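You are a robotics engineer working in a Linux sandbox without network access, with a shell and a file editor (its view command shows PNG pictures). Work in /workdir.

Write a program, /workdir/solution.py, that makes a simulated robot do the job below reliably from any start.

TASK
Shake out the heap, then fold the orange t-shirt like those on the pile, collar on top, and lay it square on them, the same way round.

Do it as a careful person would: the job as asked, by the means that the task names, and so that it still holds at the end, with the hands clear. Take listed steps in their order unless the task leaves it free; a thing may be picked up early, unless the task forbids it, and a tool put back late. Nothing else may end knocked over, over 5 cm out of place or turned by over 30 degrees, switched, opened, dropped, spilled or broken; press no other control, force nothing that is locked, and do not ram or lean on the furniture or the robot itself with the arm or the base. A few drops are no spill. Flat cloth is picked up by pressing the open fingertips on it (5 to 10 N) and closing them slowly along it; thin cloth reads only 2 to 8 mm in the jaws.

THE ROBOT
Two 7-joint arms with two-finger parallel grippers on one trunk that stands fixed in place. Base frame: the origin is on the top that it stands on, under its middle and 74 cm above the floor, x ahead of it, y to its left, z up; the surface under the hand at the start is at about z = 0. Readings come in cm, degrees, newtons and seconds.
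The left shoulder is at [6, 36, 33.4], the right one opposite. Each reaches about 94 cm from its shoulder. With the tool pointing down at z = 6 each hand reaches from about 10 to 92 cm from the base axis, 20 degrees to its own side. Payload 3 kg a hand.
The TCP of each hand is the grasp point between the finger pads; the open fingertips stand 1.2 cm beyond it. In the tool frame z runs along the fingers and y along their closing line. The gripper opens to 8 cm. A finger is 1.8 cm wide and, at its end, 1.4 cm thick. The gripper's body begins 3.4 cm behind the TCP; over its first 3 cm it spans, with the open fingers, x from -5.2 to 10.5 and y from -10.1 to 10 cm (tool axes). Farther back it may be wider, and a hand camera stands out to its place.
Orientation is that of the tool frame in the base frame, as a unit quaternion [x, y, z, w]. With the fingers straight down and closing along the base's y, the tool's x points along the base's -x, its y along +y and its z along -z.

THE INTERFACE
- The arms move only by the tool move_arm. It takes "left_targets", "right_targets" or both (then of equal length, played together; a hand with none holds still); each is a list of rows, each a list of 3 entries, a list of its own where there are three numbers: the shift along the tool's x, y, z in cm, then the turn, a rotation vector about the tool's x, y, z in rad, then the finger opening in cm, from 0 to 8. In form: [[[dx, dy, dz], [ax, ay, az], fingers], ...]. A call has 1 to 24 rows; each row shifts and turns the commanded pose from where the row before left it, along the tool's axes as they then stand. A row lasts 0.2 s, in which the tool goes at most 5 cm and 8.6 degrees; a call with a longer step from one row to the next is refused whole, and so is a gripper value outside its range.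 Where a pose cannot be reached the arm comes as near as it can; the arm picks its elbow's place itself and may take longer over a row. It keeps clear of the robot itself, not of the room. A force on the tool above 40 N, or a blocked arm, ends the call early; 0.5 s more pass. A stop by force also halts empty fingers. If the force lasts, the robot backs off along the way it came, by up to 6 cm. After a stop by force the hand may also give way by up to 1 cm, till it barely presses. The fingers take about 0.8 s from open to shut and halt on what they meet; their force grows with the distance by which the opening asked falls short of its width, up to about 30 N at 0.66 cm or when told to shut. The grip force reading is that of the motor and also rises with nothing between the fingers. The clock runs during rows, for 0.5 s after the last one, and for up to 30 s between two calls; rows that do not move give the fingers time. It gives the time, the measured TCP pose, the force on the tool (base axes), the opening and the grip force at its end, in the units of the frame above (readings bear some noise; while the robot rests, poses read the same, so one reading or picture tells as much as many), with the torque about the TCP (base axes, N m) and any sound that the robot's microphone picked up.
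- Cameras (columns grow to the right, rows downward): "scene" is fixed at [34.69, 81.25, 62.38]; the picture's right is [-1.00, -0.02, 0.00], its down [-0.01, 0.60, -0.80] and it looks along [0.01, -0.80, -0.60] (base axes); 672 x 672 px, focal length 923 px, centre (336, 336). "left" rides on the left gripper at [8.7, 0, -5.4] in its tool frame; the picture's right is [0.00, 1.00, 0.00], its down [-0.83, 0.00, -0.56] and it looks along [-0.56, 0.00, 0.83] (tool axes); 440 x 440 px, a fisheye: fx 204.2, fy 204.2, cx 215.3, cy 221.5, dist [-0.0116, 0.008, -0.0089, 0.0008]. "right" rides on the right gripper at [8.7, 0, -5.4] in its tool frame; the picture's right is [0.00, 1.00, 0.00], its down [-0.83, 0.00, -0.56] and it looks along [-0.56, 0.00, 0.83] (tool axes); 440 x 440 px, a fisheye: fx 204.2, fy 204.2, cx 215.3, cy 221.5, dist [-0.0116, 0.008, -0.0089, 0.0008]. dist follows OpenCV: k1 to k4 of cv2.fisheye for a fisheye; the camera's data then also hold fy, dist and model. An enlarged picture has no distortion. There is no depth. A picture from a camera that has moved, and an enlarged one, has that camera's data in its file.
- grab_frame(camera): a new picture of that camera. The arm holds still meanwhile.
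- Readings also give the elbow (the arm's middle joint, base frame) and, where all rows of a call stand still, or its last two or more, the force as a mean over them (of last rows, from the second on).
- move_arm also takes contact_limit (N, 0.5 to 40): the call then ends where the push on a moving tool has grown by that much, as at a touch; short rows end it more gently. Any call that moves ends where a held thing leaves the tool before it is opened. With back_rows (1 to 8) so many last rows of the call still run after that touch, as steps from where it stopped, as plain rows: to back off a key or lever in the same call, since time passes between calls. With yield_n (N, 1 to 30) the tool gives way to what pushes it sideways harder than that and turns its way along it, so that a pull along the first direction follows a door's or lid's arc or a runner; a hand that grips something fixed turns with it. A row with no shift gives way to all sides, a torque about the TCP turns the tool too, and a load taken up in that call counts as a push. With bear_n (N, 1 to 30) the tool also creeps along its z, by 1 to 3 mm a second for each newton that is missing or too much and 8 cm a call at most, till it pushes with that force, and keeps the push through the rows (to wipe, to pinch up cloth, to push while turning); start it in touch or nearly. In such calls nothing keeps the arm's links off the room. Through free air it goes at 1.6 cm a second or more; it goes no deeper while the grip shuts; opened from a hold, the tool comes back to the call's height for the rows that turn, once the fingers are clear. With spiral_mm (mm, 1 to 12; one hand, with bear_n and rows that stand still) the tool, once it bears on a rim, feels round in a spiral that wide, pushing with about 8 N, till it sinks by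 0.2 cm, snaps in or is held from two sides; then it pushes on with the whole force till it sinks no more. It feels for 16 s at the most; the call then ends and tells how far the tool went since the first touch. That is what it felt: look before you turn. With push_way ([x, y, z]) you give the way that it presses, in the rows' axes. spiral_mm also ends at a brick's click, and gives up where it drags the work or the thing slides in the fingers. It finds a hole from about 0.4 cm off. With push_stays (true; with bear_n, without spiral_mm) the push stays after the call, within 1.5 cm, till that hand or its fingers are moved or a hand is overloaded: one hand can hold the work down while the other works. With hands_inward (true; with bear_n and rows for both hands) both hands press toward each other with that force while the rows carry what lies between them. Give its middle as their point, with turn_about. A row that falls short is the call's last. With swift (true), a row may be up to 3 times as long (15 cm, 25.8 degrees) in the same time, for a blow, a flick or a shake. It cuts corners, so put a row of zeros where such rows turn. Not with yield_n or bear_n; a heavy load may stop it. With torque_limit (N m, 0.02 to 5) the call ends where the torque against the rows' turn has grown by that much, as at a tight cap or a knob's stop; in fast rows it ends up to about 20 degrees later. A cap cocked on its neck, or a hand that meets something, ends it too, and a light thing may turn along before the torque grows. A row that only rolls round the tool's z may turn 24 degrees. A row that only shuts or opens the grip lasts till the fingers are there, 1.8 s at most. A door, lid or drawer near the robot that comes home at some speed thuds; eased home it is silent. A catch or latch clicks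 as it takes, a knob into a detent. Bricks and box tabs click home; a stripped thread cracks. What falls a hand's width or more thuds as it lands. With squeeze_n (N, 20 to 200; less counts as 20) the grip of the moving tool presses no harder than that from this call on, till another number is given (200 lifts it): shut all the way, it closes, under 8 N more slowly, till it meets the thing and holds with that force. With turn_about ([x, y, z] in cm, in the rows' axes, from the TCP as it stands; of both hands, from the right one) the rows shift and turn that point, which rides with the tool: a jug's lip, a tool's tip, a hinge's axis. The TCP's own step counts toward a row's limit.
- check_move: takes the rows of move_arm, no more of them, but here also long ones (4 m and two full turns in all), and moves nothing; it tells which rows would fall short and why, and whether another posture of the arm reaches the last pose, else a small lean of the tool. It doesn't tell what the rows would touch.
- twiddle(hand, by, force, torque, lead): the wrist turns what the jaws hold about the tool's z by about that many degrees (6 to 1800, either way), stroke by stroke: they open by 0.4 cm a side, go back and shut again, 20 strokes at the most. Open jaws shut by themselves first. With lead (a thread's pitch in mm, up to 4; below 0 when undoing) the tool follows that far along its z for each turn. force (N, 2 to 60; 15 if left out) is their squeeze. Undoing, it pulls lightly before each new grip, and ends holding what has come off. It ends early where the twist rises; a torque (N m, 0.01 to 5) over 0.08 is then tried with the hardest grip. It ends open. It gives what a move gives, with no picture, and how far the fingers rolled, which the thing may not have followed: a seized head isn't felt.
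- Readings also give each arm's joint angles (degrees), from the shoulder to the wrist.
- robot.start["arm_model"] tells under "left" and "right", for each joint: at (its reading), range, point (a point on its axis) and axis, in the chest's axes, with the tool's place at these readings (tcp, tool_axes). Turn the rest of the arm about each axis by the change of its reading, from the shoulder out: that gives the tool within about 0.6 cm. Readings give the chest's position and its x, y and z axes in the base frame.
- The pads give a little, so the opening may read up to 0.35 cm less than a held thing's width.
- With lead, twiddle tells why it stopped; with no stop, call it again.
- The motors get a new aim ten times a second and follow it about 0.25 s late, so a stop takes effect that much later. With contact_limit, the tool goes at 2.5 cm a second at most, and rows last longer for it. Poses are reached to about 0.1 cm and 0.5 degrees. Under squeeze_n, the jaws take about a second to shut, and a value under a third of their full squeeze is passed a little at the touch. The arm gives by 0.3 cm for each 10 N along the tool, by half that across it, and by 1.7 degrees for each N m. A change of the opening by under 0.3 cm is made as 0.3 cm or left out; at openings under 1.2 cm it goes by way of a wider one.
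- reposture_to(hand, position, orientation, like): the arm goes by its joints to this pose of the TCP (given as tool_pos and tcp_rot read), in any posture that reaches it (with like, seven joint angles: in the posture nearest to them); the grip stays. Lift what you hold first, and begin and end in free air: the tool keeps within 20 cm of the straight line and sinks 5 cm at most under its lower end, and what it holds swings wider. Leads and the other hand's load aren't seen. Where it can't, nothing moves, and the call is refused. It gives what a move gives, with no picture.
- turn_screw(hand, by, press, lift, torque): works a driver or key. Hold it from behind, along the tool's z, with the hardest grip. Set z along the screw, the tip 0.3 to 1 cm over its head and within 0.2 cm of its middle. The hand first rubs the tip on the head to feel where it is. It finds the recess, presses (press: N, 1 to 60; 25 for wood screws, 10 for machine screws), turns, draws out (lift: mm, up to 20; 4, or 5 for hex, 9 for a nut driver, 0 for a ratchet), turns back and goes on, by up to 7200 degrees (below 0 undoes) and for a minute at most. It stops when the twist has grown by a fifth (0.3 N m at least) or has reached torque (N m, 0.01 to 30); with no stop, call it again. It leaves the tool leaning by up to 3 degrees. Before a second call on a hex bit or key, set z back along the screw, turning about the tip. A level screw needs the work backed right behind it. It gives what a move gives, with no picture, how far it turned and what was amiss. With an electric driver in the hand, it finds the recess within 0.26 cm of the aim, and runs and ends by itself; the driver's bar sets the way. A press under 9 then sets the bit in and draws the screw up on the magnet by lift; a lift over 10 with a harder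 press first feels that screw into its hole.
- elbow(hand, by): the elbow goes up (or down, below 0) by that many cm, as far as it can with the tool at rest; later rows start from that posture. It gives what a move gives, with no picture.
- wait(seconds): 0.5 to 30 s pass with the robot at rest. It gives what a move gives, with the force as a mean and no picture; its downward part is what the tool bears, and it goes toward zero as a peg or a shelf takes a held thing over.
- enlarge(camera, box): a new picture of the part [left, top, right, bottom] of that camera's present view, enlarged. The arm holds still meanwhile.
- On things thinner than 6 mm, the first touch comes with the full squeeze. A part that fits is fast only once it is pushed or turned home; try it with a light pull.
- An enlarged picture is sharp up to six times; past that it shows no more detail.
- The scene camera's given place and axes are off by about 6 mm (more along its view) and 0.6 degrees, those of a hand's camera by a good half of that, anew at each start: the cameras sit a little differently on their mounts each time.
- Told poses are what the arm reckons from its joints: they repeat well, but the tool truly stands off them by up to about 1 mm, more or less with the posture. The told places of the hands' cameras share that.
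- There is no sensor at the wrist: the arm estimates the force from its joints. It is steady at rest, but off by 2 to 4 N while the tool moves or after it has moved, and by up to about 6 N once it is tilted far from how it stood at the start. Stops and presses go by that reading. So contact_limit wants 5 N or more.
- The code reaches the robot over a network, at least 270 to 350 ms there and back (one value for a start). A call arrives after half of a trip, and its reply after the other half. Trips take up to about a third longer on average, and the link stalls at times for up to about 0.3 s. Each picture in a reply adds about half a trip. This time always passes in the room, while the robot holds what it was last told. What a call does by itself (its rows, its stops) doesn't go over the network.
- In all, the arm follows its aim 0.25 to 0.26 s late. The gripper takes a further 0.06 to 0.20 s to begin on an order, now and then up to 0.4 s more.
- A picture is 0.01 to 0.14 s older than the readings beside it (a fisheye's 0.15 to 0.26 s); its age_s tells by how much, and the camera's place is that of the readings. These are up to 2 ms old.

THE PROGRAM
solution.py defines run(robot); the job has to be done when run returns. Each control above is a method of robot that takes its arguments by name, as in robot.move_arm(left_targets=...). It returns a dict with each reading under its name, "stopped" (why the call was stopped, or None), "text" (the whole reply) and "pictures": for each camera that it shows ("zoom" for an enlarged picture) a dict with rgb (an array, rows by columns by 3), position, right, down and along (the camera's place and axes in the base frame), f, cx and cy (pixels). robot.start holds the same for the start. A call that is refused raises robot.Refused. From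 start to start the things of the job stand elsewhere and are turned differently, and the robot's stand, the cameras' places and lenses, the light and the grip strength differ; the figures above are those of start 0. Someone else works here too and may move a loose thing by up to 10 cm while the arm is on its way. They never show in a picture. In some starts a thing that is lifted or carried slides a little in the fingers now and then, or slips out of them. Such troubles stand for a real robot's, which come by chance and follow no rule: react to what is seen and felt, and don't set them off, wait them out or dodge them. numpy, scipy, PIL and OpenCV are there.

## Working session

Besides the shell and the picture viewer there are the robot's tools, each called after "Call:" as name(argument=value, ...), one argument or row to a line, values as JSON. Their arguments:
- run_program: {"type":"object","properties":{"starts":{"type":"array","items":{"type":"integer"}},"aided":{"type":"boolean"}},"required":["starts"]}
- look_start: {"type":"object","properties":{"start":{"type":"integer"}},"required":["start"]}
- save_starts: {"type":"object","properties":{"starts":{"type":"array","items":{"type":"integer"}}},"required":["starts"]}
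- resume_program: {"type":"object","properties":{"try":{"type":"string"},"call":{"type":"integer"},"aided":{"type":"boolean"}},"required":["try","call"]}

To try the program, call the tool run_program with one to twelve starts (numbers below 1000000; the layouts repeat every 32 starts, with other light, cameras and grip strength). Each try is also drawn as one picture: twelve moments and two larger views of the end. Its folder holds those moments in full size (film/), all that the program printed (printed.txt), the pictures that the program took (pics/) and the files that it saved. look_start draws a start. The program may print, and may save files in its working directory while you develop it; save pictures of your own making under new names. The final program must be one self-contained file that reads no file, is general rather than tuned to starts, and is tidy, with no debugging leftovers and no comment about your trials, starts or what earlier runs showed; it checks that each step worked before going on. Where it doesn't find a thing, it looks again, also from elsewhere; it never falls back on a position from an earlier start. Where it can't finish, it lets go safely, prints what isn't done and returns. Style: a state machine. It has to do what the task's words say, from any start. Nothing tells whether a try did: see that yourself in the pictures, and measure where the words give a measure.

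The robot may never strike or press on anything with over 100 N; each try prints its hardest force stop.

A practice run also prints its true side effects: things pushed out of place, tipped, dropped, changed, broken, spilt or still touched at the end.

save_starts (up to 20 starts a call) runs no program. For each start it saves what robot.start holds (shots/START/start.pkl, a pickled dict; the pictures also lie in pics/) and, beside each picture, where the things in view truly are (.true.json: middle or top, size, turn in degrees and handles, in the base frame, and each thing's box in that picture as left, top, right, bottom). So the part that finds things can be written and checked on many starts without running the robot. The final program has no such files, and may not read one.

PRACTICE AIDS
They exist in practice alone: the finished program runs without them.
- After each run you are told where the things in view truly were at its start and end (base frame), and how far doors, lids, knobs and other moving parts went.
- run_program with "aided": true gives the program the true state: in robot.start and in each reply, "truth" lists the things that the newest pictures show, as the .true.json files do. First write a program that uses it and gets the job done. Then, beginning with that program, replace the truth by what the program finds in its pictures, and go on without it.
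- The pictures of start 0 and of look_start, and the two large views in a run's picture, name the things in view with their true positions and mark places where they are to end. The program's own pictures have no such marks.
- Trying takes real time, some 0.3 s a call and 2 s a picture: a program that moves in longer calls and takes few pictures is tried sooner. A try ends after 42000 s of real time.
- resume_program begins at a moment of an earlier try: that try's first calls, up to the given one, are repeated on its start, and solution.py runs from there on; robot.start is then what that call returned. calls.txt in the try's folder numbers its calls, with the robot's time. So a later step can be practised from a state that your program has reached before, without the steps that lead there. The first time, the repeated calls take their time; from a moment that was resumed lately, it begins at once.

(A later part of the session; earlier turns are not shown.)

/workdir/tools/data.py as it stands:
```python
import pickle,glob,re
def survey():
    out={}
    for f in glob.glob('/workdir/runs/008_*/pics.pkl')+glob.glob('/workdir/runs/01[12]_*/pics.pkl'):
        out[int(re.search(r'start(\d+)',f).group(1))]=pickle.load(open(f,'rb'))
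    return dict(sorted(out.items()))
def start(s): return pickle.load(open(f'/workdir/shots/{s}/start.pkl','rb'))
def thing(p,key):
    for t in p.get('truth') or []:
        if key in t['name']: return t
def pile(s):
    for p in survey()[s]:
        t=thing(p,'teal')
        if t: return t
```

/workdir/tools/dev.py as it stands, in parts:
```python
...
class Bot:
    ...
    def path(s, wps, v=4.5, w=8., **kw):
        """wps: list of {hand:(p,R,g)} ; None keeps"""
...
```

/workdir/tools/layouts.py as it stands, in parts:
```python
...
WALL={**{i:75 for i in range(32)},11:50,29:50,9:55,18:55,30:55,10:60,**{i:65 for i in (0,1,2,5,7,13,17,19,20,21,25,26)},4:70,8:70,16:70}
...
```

```bash
cd /workdir; python3 - <<'E'
import pickle,numpy as np
np.set_printoptions(precision=1,suppress=True,linewidth=200)
for r in ('019_start22','021_start54'):
    P=pickle.load(open(f'runs/{r}/pics.pkl','rb'))
    for p in P:
        if p['tag'] in('stack','inspect_packet','check'):
            for t in p['truth'] or []:
                if t['name'].startswith('orange'): print(r,p['call'],p['tag'],'neck',t['neck'],t['own_corners'],t['top_z'])
                if 'teal' in t['name'] and p['tag']=='check': print(t)
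import sys;sys.path.insert(0,'tools')
import data
from layouts import WALL
for s in range(32):
    T=data.pile(s);a=np.radians(T['yaw']+90);c=np.array(T['centre'][:2]);f=np.array([np.cos(a),np.sin(a)]);l=np.array([-f[1],f[0]])
    far=max((c+10.7*f+k*7*l)[0] for k in(1,-1));L=c-7.4*f+7*l;R=c-7.4*f-7*l
    print(s,WALL[s],c,'yaw %.0f'%(T['yaw']+90),'collar-wall %.1f'%(WALL[s]-far),'L-base %.1f R-base %.1f'%(np.linalg.norm(L-[6,-36]),np.linalg.norm(R-[6,-36])),'reach %.0f'%np.linalg.norm(c+12*f+7*l-[6,36]))
E
```

```text
019_start22 78 stack neck [34.4, -1.0, 7.1] [[32.2, 3.0, 10.0], [31.9, -8.1, 7.9], [33.6, -0.2, 17.9], [34.5, -4.1, 18.3]] 29.1
019_start22 79 stack neck [34.9, -0.9, 7.1] [[32.5, 3.0, 10.0], [32.2, -8.1, 7.8], [33.7, -0.2, 17.9], [34.6, -4.1, 18.3]] 29.1
019_start22 81 stack neck [69.6, -37.6, 9.4] [[67.8, -34.2, 10.5], [68.2, -46.2, 8.2], [66.3, -38.4, 17.2], [68.6, -40.7, 19.7]] 30.6
019_start22 82 stack neck [70.1, -37.5, 9.5] [[68.2, -33.9, 10.6], [68.8, -46.1, 8.2], [66.6, -38.4, 17.1], [68.8, -40.7, 19.7]] 30.6
019_start22 86 check neck [63.8, -37.2, 4.3] [[60.7, -33.0, 5.5], [63.8, -48.3, 5.0], [55.0, -39.8, 5.0], [55.1, -42.4, 5.9]] 8.0
{'name': 'folded teal t-shirt', 'centre': [55.2, -39.3, 3.1], 'size': [18.9, 22.9, 2.1], 'yaw': -83.0, 'tilt': 0, 'foot_top_z': [2.1, 4.2]}
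019_start22 87 check neck [63.8, -37.2, 4.3] [[60.7, -33.0, 5.5], [63.8, -48.3, 5.0], [55.0, -39.8, 5.0], [55.1, -42.4, 5.9]] 8.0
{'name': 'folded teal t-shirt', 'centre': [55.2, -39.3, 3.1], 'size': [18.9, 22.9, 2.1], 'yaw': -83.0, 'tilt': 0, 'foot_top_z': [2.1, 4.2]}
021_start54 111 inspect_packet neck [26.1, 0.1, 0.2] [[34.3, 3.3, 3.9], [34.2, -0.1, 3.6], [35.7, 4.8, 1.0], [36.5, -1.7, 1.2]] 6.6
021_start54 114 inspect_packet neck [26.1, 0.1, 0.2] [[34.3, 3.3, 3.9], [34.2, -0.1, 3.6], [35.7, 4.8, 1.0], [36.5, -1.7, 1.2]] 6.6
021_start54 115 inspect_packet neck [26.1, 0.1, 0.2] [[34.3, 3.3, 3.9], [34.2, -0.1, 3.6], [35.7, 4.8, 1.0], [36.5, -1.7, 1.2]] 6.6
021_start54 123 check neck [63.8, -36.3, 6.1] [[62.7, -34.1, 5.1], [65.3, -41.9, 4.9], [54.6, -35.8, 6.9], [56.1, -42.0, 6.1]] 9.0
{'name': 'folded teal t-shirt', 'centre': [55.2, -39.3, 3.1], 'size': [18.9, 22.9, 2.1], 'yaw': -83.0, 'tilt': 0, 'foot_top_z': [2.1, 4.2]}
021_start54 124 check neck [63.8, -36.3, 6.1] [[62.7, -34.1, 5.1], [65.3, -41.9, 4.9], [54.6, -35.8, 6.9], [56.1, -42.0, 6.1]] 9.0
{'name': 'folded teal t-shirt', 'centre': [55.2, -39.3, 3.1], 'size': [18.9, 22.9, 2.1], 'yaw': -83.0, 'tilt': 0, 'foot_top_z': [2.1, 4.2]}
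0 65 [ 34.3 -35.7] yaw 10 collar-wall 18.9 L-base 20.7 R-base 23.6 reach 74
1 65 [ 31.7 -38. ] yaw -2 collar-wall 22.4 L-base 19.3 R-base 20.1 reach 77
2 65 [ 39.4 -37.8] yaw 24 collar-wall 13.0 L-base 23.8 R-base 31.5 reach 75
3 75 [ 52.4 -36.4] yaw -13 collar-wall 10.6 L-base 41.6 R-base 38.0 reach 91
4 70 [ 42.1 -37.2] yaw -10 collar-wall 16.1 L-base 30.8 R-base 28.4 reach 84
5 65 [ 37.4 -44.1] yaw -9 collar-wall 15.9 L-base 25.2 R-base 26.8 reach 87
6 75 [ 35.5 -45.3] yaw 12 collar-wall 27.6 L-base 21.2 R-base 29.6 reach 82
7 65 [ 42.3 -34.1] yaw -14 collar-wall 10.6 L-base 32.5 R-base 27.6 reach 83
8 70 [ 30.9 -36. ] yaw 19 collar-wall 26.7 L-base 16.2 R-base 22.1 reach 70
9 55 [ 30.9 -42.1] yaw 20 collar-wall 11.7 L-base 15.7 R-base 25.4 reach 75
10 60 [ 33.1 -36.6] yaw 19 collar-wall 14.5 L-base 18.2 R-base 24.4 reach 72
11 50 [ 28.6 -42.2] yaw -27 collar-wall 8.7 L-base 19.5 R-base 15.7 reach 86Traceback (most recent call last):
  File "<stdin>", line 14, in <module>
TypeError: 'NoneType' object is not subscriptable
```

```bash
cd /workdir; cat tools/data.py; python3 - <<'E'
import sys;sys.path.insert(0,'tools')
import data,numpy as np
np.set_printoptions(precision=1,suppress=True,linewidth=200)
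from layouts import WALL
D=data.survey()
for s in range(32):
    T=next((t for p in D[s] for t in [data.thing(p,'teal')] if t),None)
    if T is None: continue
    a=np.radians(T['yaw']+90);c=np.array(T['centre'][:2]);f=np.array([np.cos(a),np.sin(a)]);l=np.array([-f[1],f[0]])
    far=max((c+10.7*f+k*7*l)[0] for k in(1,-1));L=c-7.4*f+7*l;R=c-7.4*f-7*l
    print(s,WALL[s],c,'yaw %.0f'%(T['yaw']+90),'collar-wall %.1f'%(WALL[s]-far),'L-base %.1f R-base %.1f'%(np.linalg.norm(L-[6,-36]),np.linalg.norm(R-[6,-36])),'reach %.0f'%np.linalg.norm(c+12*f+7*l-[6,36]))
E
```

```text
import pickle,glob,re
def survey():
    out={}
    for f in glob.glob('/workdir/runs/008_*/pics.pkl')+glob.glob('/workdir/runs/01[12]_*/pics.pkl'):
        out[int(re.search(r'start(\d+)',f).group(1))]=pickle.load(open(f,'rb'))
    return dict(sorted(out.items()))
def start(s): return pickle.load(open(f'/workdir/shots/{s}/start.pkl','rb'))
def thing(p,key):
    for t in p.get('truth') or []:
        if key in t['name']: return t
def pile(s):
    for p in survey()[s]:
        t=thing(p,'teal')
        if t: return t
0 65 [ 34.3 -35.7] yaw 10 collar-wall 18.9 L-base 20.7 R-base 23.6 reach 74
1 65 [ 31.7 -38. ] yaw -2 collar-wall 22.4 L-base 19.3 R-base 20.1 reach 77
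2 65 [ 39.4 -37.8] yaw 24 collar-wall 13.0 L-base 23.8 R-base 31.5 reach 75
3 75 [ 52.4 -36.4] yaw -13 collar-wall 10.6 L-base 41.6 R-base 38.0 reach 91
4 70 [ 42.1 -37.2] yaw -10 collar-wall 16.1 L-base 30.8 R-base 28.4 reach 84
5 65 [ 37.4 -44.1] yaw -9 collar-wall 15.9 L-base 25.2 R-base 26.8 reach 87
6 75 [ 35.5 -45.3] yaw 12 collar-wall 27.6 L-base 21.2 R-base 29.6 reach 82
7 65 [ 42.3 -34.1] yaw -14 collar-wall 10.6 L-base 32.5 R-base 27.6 reach 83
8 70 [ 30.9 -36. ] yaw 19 collar-wall 26.7 L-base 16.2 R-base 22.1 reach 70
9 55 [ 30.9 -42.1] yaw 20 collar-wall 11.7 L-base 15.7 R-base 25.4 reach 75
10 60 [ 33.1 -36.6] yaw 19 collar-wall 14.5 L-base 18.2 R-base 24.4 reach 72
11 50 [ 28.6 -42.2] yaw -27 collar-wall 8.7 L-base 19.5 R-base 15.7 reach 86
13 65 [ 38. -35.] yaw 8 collar-wall 15.4 L-base 24.7 R-base 26.6 reach 76
14 75 [ 41.  -29.4] yaw -32 collar-wall 21.2 L-base 36.4 R-base 25.4 reach 82
15 75 [ 38.7 -40.7] yaw 28 collar-wall 23.6 L-base 23.0 R-base 32.8 reach 76
16 70 [ 49.1 -26.2] yaw -15 collar-wall 8.8 L-base 42.0 R-base 34.5 reach 81
17 65 [ 36.6 -43.4] yaw -29 collar-wall 15.6 L-base 27.6 R-base 23.0 reach 91
18 55 [ 32.9 -31. ] yaw 9 collar-wall 10.4 L-base 21.4 R-base 20.9 reach 69
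19 65 [ 45.7 -39.9] yaw 9 collar-wall 7.6 L-base 31.4 R-base 35.6 reach 84
20 65 [ 36.  -43.6] yaw 9 collar-wall 17.3 L-base 21.7 R-base 28.5 reach 82
21 65 [ 32.8 -34.4] yaw 15 collar-wall 20.1 L-base 19.0 R-base 22.6 reach 71
23 75 [ 39.6 -39.3] yaw -10 collar-wall 23.6 L-base 28.0 R-base 26.6 reach 85
24 75 [ 39.1 -37.8] yaw -32 collar-wall 23.1 L-base 31.6 R-base 23.4 reach 88
25 65 [ 35.7 -37. ] yaw 20 collar-wall 16.9 L-base 20.6 R-base 27.1 reach 73
26 65 [ 34.7 -42.3] yaw -19 collar-wall 17.9 L-base 24.1 R-base 22.1 reach 87
28 75 [ 47.  -35.8] yaw -18 collar-wall 15.7 L-base 37.3 R-base 32.1 reach 88
29 50 [ 33.2 -42.5] yaw -9 collar-wall 5.1 L-base 21.0 R-base 22.4 reach 84
30 55 [ 30.2 -25.6] yaw -23 collar-wall 12.2 L-base 28.2 R-base 16.2 reach 71
31 75 [ 41.6 -35. ] yaw 19 collar-wall 21.0 L-base 26.8 R-base 31.9 reach 75
```

```bash
cd /workdir; wc src/*.py src_v2/*.py; cat src/a_base.py
```

```text
    71    240   1716 src/a_base.py
   305   1669  14097 src/b_vision.py
   330   2050  17177 src/c_motion.py
   533   3391  29170 src/d_task.py
    66    210   1530 src_v2/a_base.py
   308   1680  14194 src_v2/b_vision.py
   302   1791  15406 src_v2/c_motion.py
   571   3604  31097 src_v2/d_task.py
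  2486  14635 124387 total
"""Shake out the orange t-shirt, fold it, and lay it on the pile of folded shirts.

Lengths are in cm, angles in degrees, places in the robot's base frame.
"""
from contextlib import suppress
from dataclasses import dataclass, field, replace
from functools import reduce
from itertools import permutations, product, takewhile

import cv2
import numpy as np
from scipy import ndimage, optimize
from scipy.spatial.distance import cdist
from scipy.spatial.transform import Rotation

HANDS = ("left", "right")
SIDE = {"left": 1, "right": -1}
OTHER = {"left": "right", "right": "left"}

# The shirt lying flat: distances from its middle line, and down from the collar's points.
SHIRT_LENGTH = 43.0
SHIRT_HALF_WIDTH = 15.6
SLEEVE_SPAN = 48.0
CUFF_DOWN, CUFF_ASIDE = 14.5, 22.2

PILE_HEIGHT = 4.2
POT_HEIGHT = 10.0
RAILING_HEIGHT = 33.0


class Trouble(Exception):
    """A step did not work out; the shirt has to be looked at again."""


def vec(*values):
    return np.array(values, float)


def unit(v):
    return np.asarray(v, float) / (np.linalg.norm(v, axis=-1, keepdims=True) + 1e-9)


def square_to(way, v):
    """The part of v that is at right angles to this unit vector."""
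    return v - way * np.sum(v * way, -1, keepdims=True)


def heading(angle):
    return vec(np.cos(np.radians(angle)), np.sin(np.radians(angle)))


def bearing(v):
    return float(np.degrees(np.arctan2(v[1], v[0])))


def left_of(v):
    return vec(-v[1], v[0])


def leftward(v):
    """This direction or its opposite, whichever points to the robot's left."""
    return v if v[1] >= 0 else -v


def wrapped(angle, period=360.0):
    return (angle + period / 2) % period - period / 2


def at(xy, z):
    return vec(xy[0], xy[1], z)
```

```bash
cd /workdir; cat src/b_vision.py
```

```text
# ---------------------------------------------------------------- seeing

def project(camera, points):
    """Pixel columns and rows of base-frame points; far outside where they can't be seen."""
    rays = np.asarray(points, float) - camera["position"]
    x, y, z = (rays @ np.asarray(camera[axis]) for axis in ("right", "down", "along"))
    if camera.get("model") == "fisheye":
        radius = np.hypot(x, y) + 1e-9
        angle = np.arctan2(radius, z)
        bent = angle * np.polyval([*camera["dist"][::-1], 1.0], angle ** 2) / radius
        u, v, unseen = camera["f"] * bent * x, camera["fy"] * bent * y, angle > 1.05
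    else:
        depth = np.maximum(z, 1e-6)
        u, v, unseen = camera["f"] * x / depth, camera["f"] * y / depth, z <= 0
    return np.where(unseen, -1e3, u + camera["cx"]), np.where(unseen, -1e3, v + camera["cy"])


class PlanView:
    """A picture redrawn as seen from straight above, true for things at one height.

    Rows run along x, columns along y. Colours are judged against the bare table's.
    """
    SCALE = 6.0

    def __init__(self, picture, height, box, table_colour=None):
        x0, x1, y0, y1 = box
        self.origin = vec(x0, y0)
        self.xs = np.arange(x0, x1, 1 / self.SCALE)
        self.ys = np.arange(y0, y1, 1 / self.SCALE)
        x, y = np.meshgrid(self.xs, self.ys, indexing="ij")
        u, v = project(picture, np.stack([x, y, np.full_like(x, height)], -1))
        rows, columns = picture["rgb"].shape[:2]
        self.seen = (u >= 0) & (v >= 0) & (u <= columns - 1) & (v <= rows - 1)
        self.rgb = cv2.remap(np.ascontiguousarray(picture["rgb"]), u.astype("f4"), v.astype("f4"),
                             cv2.INTER_LINEAR, borderMode=cv2.BORDER_REPLICATE)
        smooth = cv2.GaussianBlur(self.rgb.astype("f4"), (0, 0), 1.0) + 2
        self.table_colour = np.median(smooth[self.seen], 0) if table_colour is None else table_colour
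        self.red, self.green, self.blue = np.moveaxis(np.log(smooth / self.table_colour), -1, 0)

    def orange(self):
        return self.seen & (self.red - self.green > 0.42)

    def yellow(self):
        return self.seen & (self.green - self.blue > 0.55) & (self.red - self.green < 0.42)

    def teal(self):
        return self.seen & (self.green - (self.red + self.blue) / 2 > 0.085) & (self.red < self.green - 0.06)

    def places(self, mask):
        return self.origin + np.argwhere(mask) / self.SCALE

    def pixels(self, places):
        return (np.asarray(places) - self.origin) * self.SCALE

    def blobs(self, mask, least_area):
        """The connected patches of a mask, largest first, without holes or specks."""
        disc = cv2.getStructuringElement(cv2.MORPH_ELLIPSE, (3, 3))
        mask = cv2.morphologyEx(mask.astype("u1"), cv2.MORPH_OPEN, disc)
        mask = cv2.morphologyEx(mask, cv2.MORPH_CLOSE, disc, iterations=2)
        contours, _ = cv2.findContours(mask, cv2.RETR_EXTERNAL, cv2.CHAIN_APPROX_NONE)
        shapes = [Shape(self, contour) for contour in contours
                  if cv2.contourArea(contour) > least_area * self.SCALE ** 2]
        return sorted(shapes, key=lambda shape: -shape.area)


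class Shape:
    """A patch in a plan view, with its outline running anticlockwise in even steps."""
    STEP = 0.25

    def __init__(self, view, contour):
        self.view = view
        self.mask = cv2.drawContours(np.zeros(view.seen.shape, "u1"), [contour], 0, 1, -1) > 0
        self.points = view.places(self.mask)
        self.area = len(self.points) / view.SCALE ** 2
        self.centre = self.points.mean(0)
        line = view.origin + contour[:, 0, ::-1] / view.SCALE
        if cv2.contourArea(line.astype("f4"), oriented=True) < 0:
            line = line[::-1]
        line = ndimage.gaussian_filter1d(line, 1.5, axis=0, mode="wrap")
        line = np.vstack([line, line[:1]])
        run = np.r_[0, np.cumsum(np.linalg.norm(np.diff(line, axis=0), axis=1))]
        even = np.arange(0, run[-1], self.STEP)
        self.outline = np.stack([np.interp(even, run, line[:, k]) for k in (0, 1)], 1)
        inside, outside = ndimage.distance_transform_edt(self.mask), ndimage.distance_transform_edt(~self.mask)
        self.depths = (inside - outside - np.where(self.mask, 0.5, -0.5)) / view.SCALE

    def depth(self, places):
        """How far inside the outline the places lie (below 0: outside)."""
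        pixels = self.view.pixels(places)
        return ndimage.map_coordinates(self.depths, np.atleast_2d(pixels).T, order=1, mode="nearest")

    def along(self, distance):
        """For each outline point, the point that far on along the outline."""
        return np.roll(self.outline, -round(distance / self.STEP), axis=0)

    def turning(self, reach):
        """How sharply the outline bends at each point, judged over that reach; convex is above 0."""
        before, after = self.outline - self.along(-reach), self.along(reach) - self.outline
        cross = before[:, 0] * after[:, 1] - before[:, 1] * after[:, 0]
        return np.degrees(np.arctan2(cross, (before * after).sum(1)))

    def corners(self, reach=3.0, least_turn=45.0):
        """Indices of the outline's convex corners."""
        turning = self.turning(reach)
        peak = ndimage.maximum_filter1d(turning, 2 * round(reach / self.STEP) + 1, mode="wrap")
        return np.flatnonzero((turning >= peak) & (turning > least_turn))

    def inward(self, corner, reach=6.0):
        """The way from a corner into the cloth behind it."""
        return unit(self.points[np.linalg.norm(self.points - corner, axis=1) < reach].mean(0) - corner)

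    def farthest(self, way):
        return self.outline[np.argmax(self.outline @ way)]


def best_pose(cost, pose, reach=1.5):
    """The x, y and angle near this pose at which the cost is least."""
    simplex = np.array(pose) + np.r_[[[0, 0, 0]], np.diag([reach, reach, 2 * reach])]
    return optimize.minimize(cost, pose, method="Nelder-Mead",
                             options={"initial_simplex": simplex, "xatol": 0.02, "fatol": 0.01}).x


@dataclass
class Box:
    """A folded shirt's footprint; forward points to its collar."""
    centre: np.ndarray
    forward: np.ndarray
    length: float
    width: float

    def place(self, ahead, aside):
        return self.centre + ahead * self.forward + aside * left_of(self.forward)

    def local(self, places):
        return (np.asarray(places)[..., :2] - self.centre) @ np.stack([self.forward, left_of(self.forward)], 1)

    def excess(self, places):
        """How far the farthest of these places lies outside the box."""
        return float(np.max(np.abs(self.local(places)) - vec(self.length, self.width) / 2))

    def covers(self, place):
        return self.excess(place) < 0

    def corners(self):
        return np.array([self.place(a * self.length / 2, b * self.width / 2) for a in (1, -1) for b in (1, -1)])


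def box_around(shape, forward):
    """The box round a folded shirt, squared up with its two long sides."""
    forward = unit(forward)
    for _ in range(3):
        axes = np.stack([forward, left_of(forward)], 1)
        ahead, aside = ((shape.outline - shape.centre) @ axes).T
        middle = np.abs(ahead - (ahead.max() + ahead.min()) / 2) < 0.33 * np.ptp(ahead)
        sides = [np.polyfit(ahead[middle & half], aside[middle & half], 1) for half in (aside > 0, aside < 0)]
        (slope_left, left), (slope_right, right) = sides
        forward = unit(forward + (slope_left + slope_right) / 2 * left_of(forward))
    core = np.abs(aside - (left + right) / 2) < 0.4 * (left - right)
    front, back = ahead.max(), np.median(ahead[core & (ahead < 0)])
    centre = shape.centre + axes @ [(front + back) / 2, (left + right) / 2]
    return Box(centre, axes[:, 0], front - back, left - right)


def find_pile(view):
    """The top shirt of the pile. Its collar is at the end where the shoulders cut the corners off."""
    shapes = view.blobs(view.teal(), 250)
    if not shapes:
        return None
    shape = shapes[0]
    _, (a, b), angle = cv2.minAreaRect(shape.outline.astype("f4"))
    axis = heading(angle if a > b else angle + 90)
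    ahead = shape.points @ axis
    if np.sum(ahead > ahead.max() - 1.5) > np.sum(ahead < ahead.min() + 1.5):
        axis = -axis
    box = box_around(shape, axis)
    return box if shape.area > 0.85 * box.length * box.width else None


def table_end(view, axis, way):
    """Where the blue top gives way to wall or floor, going along a base axis (way: 1 or -1)."""
    things = ndimage.binary_dilation(view.orange() | view.teal() | (view.green < -0.9), iterations=4)
    pallor = np.ma.array(2 * (view.red - view.blue) + view.green, mask=things | ~view.seen)
    profile = np.ma.median(pallor, axis=1 - axis).filled(np.nan)[::way]
    places = (view.xs, view.ys)[axis][::way]
    step = np.nan_to_num(profile[10:] - profile[:-10])
    if step.max() < 0.35:
        return None
    first = np.argmax(step > 0.35)
    near = profile[first:first + 22]
    return float(places[first + np.argmax(near > (near[0] + np.nanmedian(near[-6:])) / 2)])


@dataclass
class Hem:
    """A straight, square end as wide as the shirt. up points from it into the shirt."""
    middle: np.ndarray
    up: np.ndarray
    width: float
    error: float


def find_hems(shape):
    """The outline's ends that look like the hem, best first."""
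    outline, hems = shape.outline, []
    corners = shape.corners(3.0, 40)
    for i in corners:
        for j in corners:
            edge = np.roll(outline, -i, axis=0)[:(j - i) % len(outline) + 1]
            if not 24 < np.linalg.norm(edge[-1] - edge[0]) < 35 or len(edge) * Shape.STEP > 40:
                continue
            core = edge[10:-10]
            way = np.linalg.svd(core - core.mean(0), full_matrices=False)[2][0]
            way = way * np.sign(way @ (edge[-1] - edge[0]))
            axes = np.stack([way, left_of(way)], 1)
            steps = np.arange(10, 30)
            first, second = ((outline[k % len(outline)] - core.mean(0)) @ axes for k in (i - steps, j + steps))
            if min(first[-1, 1], second[-1, 1]) < 5.0:
                continue
            low, high = np.median(first[:, 0]), np.median(second[:, 0])
            ends = [core.mean(0) + side * way for side in (low, high)]
            error = (np.abs((core - core.mean(0)) @ axes[:, 1]).max() + np.ptp(first[:, 0]) / 2
                     + np.ptp(second[:, 0]) / 2 + abs(high - low - 2 * SHIRT_HALF_WIDTH) / 2
                     + np.maximum(-shape.depth(ends) - 0.8, 0).sum())
            hems.append(Hem((ends[0] + ends[1]) / 2, axes[:, 1], high - low, error))
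    return sorted(hems, key=lambda hem: hem.error)


@dataclass
class Spread:
    """The shirt lying back up and folded across: the middle between its collar's points, and the way to the fold."""
    top: np.ndarray
    down: np.ndarray
    length: float
    misfit: float = 0.0

    def place(self, down, aside):
        return self.top + np.multiply.outer(down, self.down) + np.multiply.outer(aside, left_of(self.down))

    def local(self, places):
        return ((np.asarray(places) - self.top) @ np.stack([self.down, left_of(self.down)], 1)).T


def fit_spread(shape, guess, half_widths):
    """Fits the neckline and the cross fold, given how far each side reaches from the middle."""
    fold = np.arange(3 - half_widths["right"], half_widths["left"] - 2.9, 0.5)
    neck = np.arange(-7, 7.1, 0.4)
    neckline = np.interp(np.abs(neck), [0, 3, 5, 6, 13.5], [0.8, 0.55, 0.0, 0.7, 4.3])

    def spread(values):
        found = Spread(values[:2], heading(values[2]), 0.0)
        down, aside = found.local(shape.outline)
        far = down[(np.abs(aside) < 6) & (down > down.mean())]
        return replace(found, length=float(np.median(far))) if len(far) else found

    def misses(values):
        found = spread(values)
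        return np.abs(shape.depth(found.place(np.r_[neckline, 0 * fold + found.length], np.r_[neck, fold])))

    def cost(values):
        return np.log1p((misses(values) / 0.6) ** 2).sum()

    first = guess.local(shape.outline)[0].min()
    values = min((best_pose(cost, [*guess.place(first, aside), bearing(guess.down)]) for aside in (-4, 0, 4)), key=cost)
    return replace(spread(values), misfit=float(np.percentile(misses(values), 92)))


def shows_print(shape):
    return np.sum(shape.view.yellow() & ndimage.binary_erosion(shape.mask, iterations=4)) > 1.5 * PlanView.SCALE ** 2


def far_ends(shape):
    """The two points of the outline that lie farthest apart, the left one first."""
    hull = cv2.convexHull(shape.outline.astype("f4"))[:, 0].astype(float)
    apart = np.linalg.norm(hull[:, None] - hull[None], axis=2)
    ends = hull[list(np.unravel_index(apart.argmax(), apart.shape))]
    return ends[np.argsort(-ends[:, 1])]


def next_ends(shape):
    """For a shirt that was laid out askew: the corner that hung lowest, and the held end farther from it."""
    turning = shape.turning(3.0)
    lowest = shape.outline[np.argmax(0.08 * turning - shape.outline[:, 0])]
    held = max((shape.farthest(vec(0.8, side)) for side in (1, -1)), key=lambda end: np.linalg.norm(end - lowest))
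    return np.array(sorted([lowest, held], key=lambda end: -end[1]))


def flaps(shape):
    """Sharp corners that stand out of the outline, as cuffs do, best first.

    Each comes with the way along its straighter edge and the way from that edge into the cloth.
    """
    sharpness = np.minimum(shape.turning(2.0), shape.turning(4.0))
    found = []
    for index in shape.corners(2.0, 35):
        corner = shape.outline[index]
        edges = []
        for way in (1, -1):
            run = shape.outline[(index + way * np.arange(2, 28)) % len(shape.outline)]
            along = unit(run[-1] - run[0])
            edges.append((np.abs((run - run[0]) @ left_of(along)).max(), along, way * left_of(along)))
        _, along, inward = min(edges, key=lambda edge: edge[0])
        found.append((sharpness[index] + 3 * np.linalg.norm(corner - shape.centre), corner, along, inward))
    return [flap[1:] for flap in sorted(found, key=lambda flap: -flap[0])]
```

```bash
cd /workdir; cat src/c_motion.py
```

```text
# ---------------------------------------------------------------- moving

UPPER_ARM, FOREARM = 32.7, 39.3
FOREARM_KINK = 12.0     # between the forearm's own axis and the line from elbow to wrist
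WRIST_BEHIND_TCP = 20.7
WRIST_OFFSET = 8.8
# The gripper, its camera and the wrist as balls in the tool frame: x, y, z, radius. The first four lie on its axis.
HAND_BALLS = np.array(
    [(0, 0, 0, -2), (0, 0, -6.9, 3.3), (0, 0, -14, 5.2), (0, 0, -WRIST_BEHIND_TCP, 5.5), (0, 0, -25, 5)]
    + [(0, y, -6.9, 3.3) for y in (-7, -3.5, 3.5, 7)]
    + [(0, y, z, 1.2) for y in (-9.1, 9.1) for z in (-4.7, -9.2)]
    + [(8.5, 0, -5.6, 2.2), (5, 0, -8, 1.8), (-3.1, 0, -5.6, 2.2), (5, 0, -13.5, 4)], float)
# The forearm as balls: share of the way from its end to the elbow, offset toward the other arm, radius.
FOREARM_BALLS = np.array([(1, 0, 7), (0.65, 0, 6), (0.33, 5, 5), (0, 8, 5.2), (0, 0, 6)])
BALL_RADII = np.r_[HAND_BALLS[:, 3], FOREARM_BALLS[:, 2]]
# How far apart the balls of the two arms have to stay. The robot itself keeps each forearm's end off the other hand.
BALLS_APART = BALL_RADII[:, None] + BALL_RADII + 1.0
BALLS_APART[-1, :4] = BALLS_APART[:4, -1] = 17.0
# The ways the wrist may lean away from upright, in degrees toward x and toward y.
LEANS = np.array([(a, b) for a in range(-55, 56, 5) for b in range(-55, 56, 5) if np.hypot(a, b) <= 56], float)
LEAN_CHANGE_COSTS = (cdist(LEANS, LEANS) / 9) ** 2
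IMPOSSIBLE = 1000.0
PINCH_RISE = 0.5


def tilt(lean):
    return Rotation.from_rotvec(np.asarray(lean) @ [[0, 1, 0], [-1, 0, 0]], degrees=True).as_matrix()


def upright(yaw):
    """Tool axes for fingers pointing down; at yaw 0 they close along y, the camera toward the robot."""
    c, s = heading(yaw)
    return np.array([[-c, -s, 0], [-s, c, 0], [0, 0, -1]])


def attitude(yaw, lean):
    return tilt(lean) @ upright(yaw)


TILTS = tilt(LEANS)


def fingertip_drop(axes, gap):
    """How much lower the lowest fingertip reaches with these tool axes than with upright ones."""
    return float(np.abs(axes[2]) @ [0.9, gap / 2 + 1.4, 1.2]) - 1.2


@dataclass
class Aim:
    """Where a hand is to be. It leans as asked if there is room.

    With exact, the fingertips keep the heights asked: the lower one as that of upright jaws at this place.
    """
    place: np.ndarray
    yaw: float
    gap: float
    lean: tuple = (0.0, 0.0)
    exact: bool = False

    def to(self, place, **changes):
        return replace(self, place=np.asarray(place, float), **{"exact": False, **changes})

    def part_way(self, goal, share):
        return replace(goal, place=self.place + share * (goal.place - self.place),
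                       yaw=self.yaw + share * (goal.yaw - self.yaw),
                       gap=self.gap + share * (goal.gap - self.gap),
                       exact=goal.exact and (self.exact or share == 1))


@dataclass
class Room:
    """What the hands have to keep clear of. Until they are seen, the bounds lie close."""
    shoulders: dict
    wall: float = 48.0
    left: float = 52.0
    right: float = -58.0
    pile: Box = None
    pots: list = field(default_factory=list)

    def clearance(self, points):
        x, y, z = np.moveaxis(points, -1, 0)
        gaps = [z, self.wall - x, y - self.right, np.maximum(self.left - y, z - RAILING_HEIGHT),
                np.hypot(x, y) - 5.5]
        gaps += [np.maximum(np.hypot(x - s[0], y - s[1]), z - s[2]) - 8.0 for s in self.shoulders.values()]
        gaps += [np.maximum(np.hypot(x - p[0], y - p[1]) - 6.5, z - POT_HEIGHT) for p in self.pots]
        if self.pile:
            beyond = np.abs(self.pile.local(points)) - vec(self.pile.length, self.pile.width) / 2
            gaps.append(np.maximum(np.maximum(beyond[..., 0], beyond[..., 1]) - 1.0, z - PILE_HEIGHT))
        return reduce(np.minimum, gaps)

    def arm(self, hand, place, axes):
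        """For one or many attitudes of a hand, with the elbow up: the centres of the arm's balls,
        how far the arm is stretched, and how far the wrist is bent down."""
        shoulder, fingers = self.shoulders[hand], axes[..., 2]
        wrist = place - WRIST_BEHIND_TCP * fingers
        offset = homeward = unit(square_to(fingers, shoulder - wrist))
        for _ in range(2):
            end = wrist + WRIST_OFFSET * offset
            stretch = np.linalg.norm(end - shoulder, axis=-1, keepdims=True)
            out = (end - shoulder) / stretch
            up = unit(square_to(out, vec(0, 0, 1)))
            dip = np.arccos(np.clip((FOREARM ** 2 + stretch ** 2 - UPPER_ARM ** 2) / (2 * FOREARM * stretch), -1, 1))
            to_elbow, along = (np.sin(a) * up - np.cos(a) * out for a in (dip, dip + np.radians(FOREARM_KINK)))
            slant = square_to(fingers, along)
            bend = np.sum(slant * homeward, -1, keepdims=True)
            offset = unit(slant + (np.abs(bend) - bend + 0.1) * homeward)
        ways = np.stack([FOREARM * to_elbow, SIDE[hand] * np.cross(offset, fingers)], -2)
        balls = np.concatenate([place + HAND_BALLS[:, :3] @ np.swapaxes(axes, -1, -2),
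                                (wrist + WRIST_OFFSET * offset)[..., None, :] + FOREARM_BALLS[:, :2] @ ways], -2)
        return balls, stretch[..., 0], np.degrees(np.arctan2(bend[..., 0], -np.sum(along * fingers, -1)))

    def strain(self, hand, aim, other_balls=None):
        """For each lean, how bad it is at this aim: too close to things, or near the arm's limits."""
        axes = TILTS @ upright(aim.yaw)
        balls, stretch, bend = self.arm(hand, aim.place, axes)
        room = (self.clearance(balls) - BALL_RADII).min(1)
        if other_balls is not None:
            apart = cdist(balls.reshape(-1, 3), other_balls).reshape(len(LEANS), *BALLS_APART.shape)
            room = np.minimum(room, (apart - BALLS_APART).min((1, 2)))
        out = (aim.place - WRIST_BEHIND_TCP * axes[..., 2] - self.shoulders[hand])[:, :2]
        twist = SIDE[hand] * (aim.yaw - np.degrees(np.arctan2(out[:, 1], out[:, 0])))
        slope = np.degrees(np.abs(np.arcsin(axes[:, 2, 1]) - np.arcsin(attitude(aim.yaw, aim.lean)[2, 1])))

        def over(value, limit, scale):
            return (np.maximum(value - limit, 0) / scale) ** 2

        cost = ((np.linalg.norm(LEANS - aim.lean, axis=1) / 20) ** 2 + over(-room, -1.6, 0.4)
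                + over(-stretch, -28, 2.0) + over(stretch, 66.5, 0.8)
                + over(-np.linalg.norm(out, axis=1), -24, 2.5) + over(-bend, -28, 10.0)
                + over(np.abs(twist + 45), 140, 6.0) + aim.exact * over(slope, 0, 3.0))
        return cost + IMPOSSIBLE * ((room < 0.3) | (stretch < 22.5) | (stretch > 70.3) | (np.abs(twist + 45) > 162))

    def effort(self, steps):
        """How hard these steps would be, the hands leaning as suits them best."""
        totals = []
        for step in steps:
            balls, costs = {}, {}
            for hand in list(step) * len(step):
                cost = self.strain(hand, step[hand], balls.get(OTHER[hand]))
                costs[hand] = cost.min()
                balls[hand] = self.arm(hand, step[hand].place, attitude(step[hand].yaw, LEANS[cost.argmin()]))[0]
            totals.append(sum(costs.values()))
            if totals[-1] >= IMPOSSIBLE:
                break
        return max(totals) + 0.3 * np.mean(totals)


def smoothest_leans(costs, first_lean):
    """The run of leans with the least cost and change, and the worst cost on the way."""
    total = costs[0] + (np.linalg.norm(LEANS - first_lean, axis=1) / 9) ** 2
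    came_from = []
    for cost in costs[1:]:
        options = LEAN_CHANGE_COSTS + total
        came_from.append(options.argmin(1))
        total = options[np.arange(len(LEANS)), came_from[-1]] + cost
    chosen = [total.argmin()]
    for back in reversed(came_from):
        chosen.insert(0, back[chosen[0]])
    return LEANS[chosen], max(cost[k] for cost, k in zip(costs, chosen))


class Arms:
    """Moves both hands along steps given in the base frame, and takes their pictures."""

    def __init__(self, robot):
        self.robot = robot
        self.readings = start = robot.start
        chest, chest_axes = np.array(start["chest position"]), np.array(start["chest axes"])
        self.room = Room({h: chest + np.array(start["arm_model"][h]["point"][1]) @ chest_axes for h in HANDS})
        self.aims = {h: Aim(self.place(h), 0.0, 8.0) for h in HANDS}
        self.adopt_readings()
        self.mounts = {h: self.in_tool_frame(h, start["pictures"][h]) for h in HANDS}

    def place(self, hand):
        return np.array(self.readings[f"{hand}_tool_pos"])

    def axes(self, hand):
        return Rotation.from_quat(self.readings[f"{hand}_tcp_rot"]).as_matrix()

    def gap(self, hand):
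        return self.readings[f"{hand}_finger_gap"]

    def lean(self, hand):
        up = -self.axes(hand)[:, 2]
        return unit(up[:2]) * np.degrees(np.arccos(np.clip(up[2], -1, 1)))

    def adopt_readings(self):
        """Takes the measured poses as the present aims."""
        for hand, aim in self.aims.items():
            turn = attitude(aim.yaw, self.lean(hand)).T @ self.axes(hand)
            self.aims[hand] = aim.to(self.place(hand), yaw=aim.yaw - bearing(turn[:, 0]))

    def in_tool_frame(self, hand, picture):
        mount = {key: value for key, value in picture.items() if key != "rgb"}
        mount["position"] = self.axes(hand).T @ (picture["position"] - self.place(hand))
        mount.update({key: self.axes(hand).T @ picture[key] for key in ("right", "down", "along")})
        return mount

    def camera(self, hand):
        camera = dict(self.mounts[hand])
        camera.update({key: self.axes(hand) @ camera[key] for key in ("position", "right", "down", "along")})
        camera["position"] = camera["position"] + self.place(hand)
        return camera

    def picture(self, hand, places=None):
        """The hand camera's whole picture, or an enlargement that holds these places."""
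        if places is not None:
            u, v = project(self.camera(hand), places)
            half = max(np.ptp(u), np.ptp(v)) / 2 + 4
            column, row = (u.min() + u.max()) / 2, (v.min() + v.max()) / 2
            box = np.round([column - half, row - half, column + half, row + half]).astype(int)
            if box.min() >= 0 and box.max() <= 440 and half < 150:
                return self.robot.enlarge(camera=hand, box=box.tolist())["pictures"]["zoom"]
        return self.robot.grab_frame(camera=hand)["pictures"][hand]

    def track(self, steps, speed):
        """Cuts the steps into rows. A step may give a number of rows under "rows"."""
        last, rows = dict(self.aims), []
        for step in steps:
            goal = {hand: step.get(hand, last[hand]) for hand in HANDS}
            need = max(max(np.linalg.norm(goal[h].place - last[h].place) / speed,
                           abs(goal[h].yaw - last[h].yaw) / 12) for h in HANDS)
            count = max(step.get("rows", 1), int(np.ceil(need - 1e-6)))
            rows += [{h: last[h].part_way(goal[h], (k + 1) / count) for h in HANDS} for k in range(count)]
            last = goal
        return rows

    def leans_for(self, hand, rows, other_axes):
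        """One hand's tool axes for each row, and the worst cost on the way."""
        other = OTHER[hand]
        costs = [self.room.strain(hand, row[hand], self.room.arm(other, row[other].place, other_axes[k])[0]
                                  if other_axes else None) for k, row in enumerate(rows)]
        # A hand that starts in a tight spot must still be able to leave it.
        for row, cost in zip(rows, costs):
            if cost.min() < IMPOSSIBLE or np.linalg.norm(row[hand].place - self.place(hand)) > 6:
                break
            cost -= IMPOSSIBLE
        leans, worst = smoothest_leans(costs, self.lean(hand))
        return [attitude(row[hand].yaw, lean) for row, lean in zip(rows, leans)], worst

    def plan(self, rows, hands):
        """Tool axes for each row of the moving hands, so that they keep clear of the room and each other."""
        for order in permutations(hands):
            axes, worst = {h: [self.axes(h)] * len(rows) for h in HANDS if h not in hands}, {}
            for hand in order + order[:-1]:
                axes[hand], worst[hand] = self.leans_for(hand, rows, axes.get(OTHER[hand]))
            if max(worst.values()) < IMPOSSIBLE:
                return axes
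        raise Trouble(f"the {max(worst, key=worst.get)} hand has no room for its next move")

    def move(self, steps, speed=4.6, keep_lean=False, **options):
        """Goes through the steps, each a dict of hand to Aim; speed is in cm a row."""
        hands = [hand for hand in HANDS if any(hand in step for step in steps)]
        rows = self.track(steps, speed)
        axes = {h: [self.axes(h)] * len(rows) for h in hands} if keep_lean else self.plan(rows, hands)
        poses = {h: [(self.place(h), self.axes(h), None)] for h in hands}
        for k, row in enumerate(rows):
            row.update({h: row[h].to(row[h].place + [0, 0, fingertip_drop(axes[h][k], row[h].gap)])
                        for h in hands if row[h].exact})
            turns = {h: Rotation.from_matrix(poses[h][-1][1].T @ axes[h][k]).as_rotvec() for h in hands}
            parts = max(1, int(np.ceil(max(np.linalg.norm(turn) for turn in turns.values()) / np.radians(8.4))))
            for hand in hands:
                place, start_axes, _ = poses[hand][-1]
                poses[hand] += [(place + share * (row[hand].place - place),
                                 start_axes @ Rotation.from_rotvec(share * turns[hand]).as_matrix(), row[hand].gap)
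                                for share in np.arange(1, parts + 1) / parts]
        self.aims.update({hand: rows[-1][hand] for hand in hands})
        self.send(poses, options)
        short = max(np.linalg.norm(self.place(h) - self.aims[h].place) for h in hands)
        if "bear_n" in options or short > 1.5:
            self.adopt_readings()
        if short > 2.5 and "bear_n" not in options:
            raise Trouble("a hand did not get to its place")

    def send(self, poses, options):
        count = len(next(iter(poses.values()))) - 1
        for part in np.array_split(np.arange(count), -(-count // 24)):
            targets = {f"{hand}_targets": [
                [(run[k][1].T @ (run[k + 1][0] - run[k][0])).tolist(),
                 Rotation.from_matrix(run[k][1].T @ run[k + 1][1]).as_rotvec().tolist(), float(run[k + 1][2])]
                for k in part] for hand, run in poses.items()}
            try:
                self.readings = self.robot.move_arm(**targets, **options)
                reason = self.readings["stopped"]
            except self.robot.Refused as refusal:
                reason = str(refusal)
            if reason:
                self.adopt_readings()
                raise Trouble(reason)

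    def raise_elbows(self):
        """Brings an arm that has wandered into a twisted posture back, its elbow up."""
        for hand in HANDS:
            shoulder = self.room.shoulders[hand]
            axis = unit(self.room.arm(hand, self.place(hand), self.axes(hand))[0][-1] - shoulder)
            elbow = np.array(self.readings[f"{hand}_elbow"]) - shoulder
            spoke = elbow - axis * (elbow @ axis)
            sunk = np.linalg.norm(spoke) * np.sqrt(1 - axis[2] ** 2) - spoke[2]
            joints = np.array(self.readings[f"{hand}_joint angles"])
            try:
                if abs(joints[2]) > 60 and abs(joints[1]) < 30 and self.place(hand)[2] > 30:
                    joints[[0, 2, 4]] = -SIDE[hand] * bearing(axis), 0, 0
                    self.readings = self.robot.reposture_to(hand=hand, position=self.place(hand).tolist(),
                                                            orientation=self.readings[f"{hand}_tcp_rot"],
                                                            like=joints.tolist())
                elif sunk > 1.3:
                    self.readings = self.robot.elbow(hand=hand, by=float(sunk))
            except self.robot.Refused:
                pass

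    def pinch(self, grips, drift=None, force=7.0):
        """Comes down open on the cloth, presses, and closes along it. Gives the thickness in each pair of jaws.

        drift shifts a hand while it closes, so that one finger moves less than the other.
        """
        self.move([{**{h: grip.to(grip.place + [0, 0, height], exact=height < 2) for h, grip in grips.items()},
                    "rows": rows} for height, rows in ((4.5, 1), (1.4, 1), (0, 2))])
        pressed = {h: self.aims[h] for h in grips}
        closing = [{h: replace(aim, gap=0.0) for h, aim in pressed.items()}]
        if drift:
            closing = [{**{h: aim.to(aim.place + at(share * drift[h], rise), gap=aim.gap * (1 - share))
                           for h, aim in pressed.items()}, "rows": rows}
                       for share, rise, rows in ((0.7, 0, 4), (1, PINCH_RISE, 2))]
        try:
            self.move([{**pressed, "rows": 7}, *closing], keep_lean=True, bear_n=force)
        except Trouble:
            if max(self.gap(hand) for hand in grips) > 1.3:
                raise
        return {hand: self.gap(hand) for hand in grips}
```

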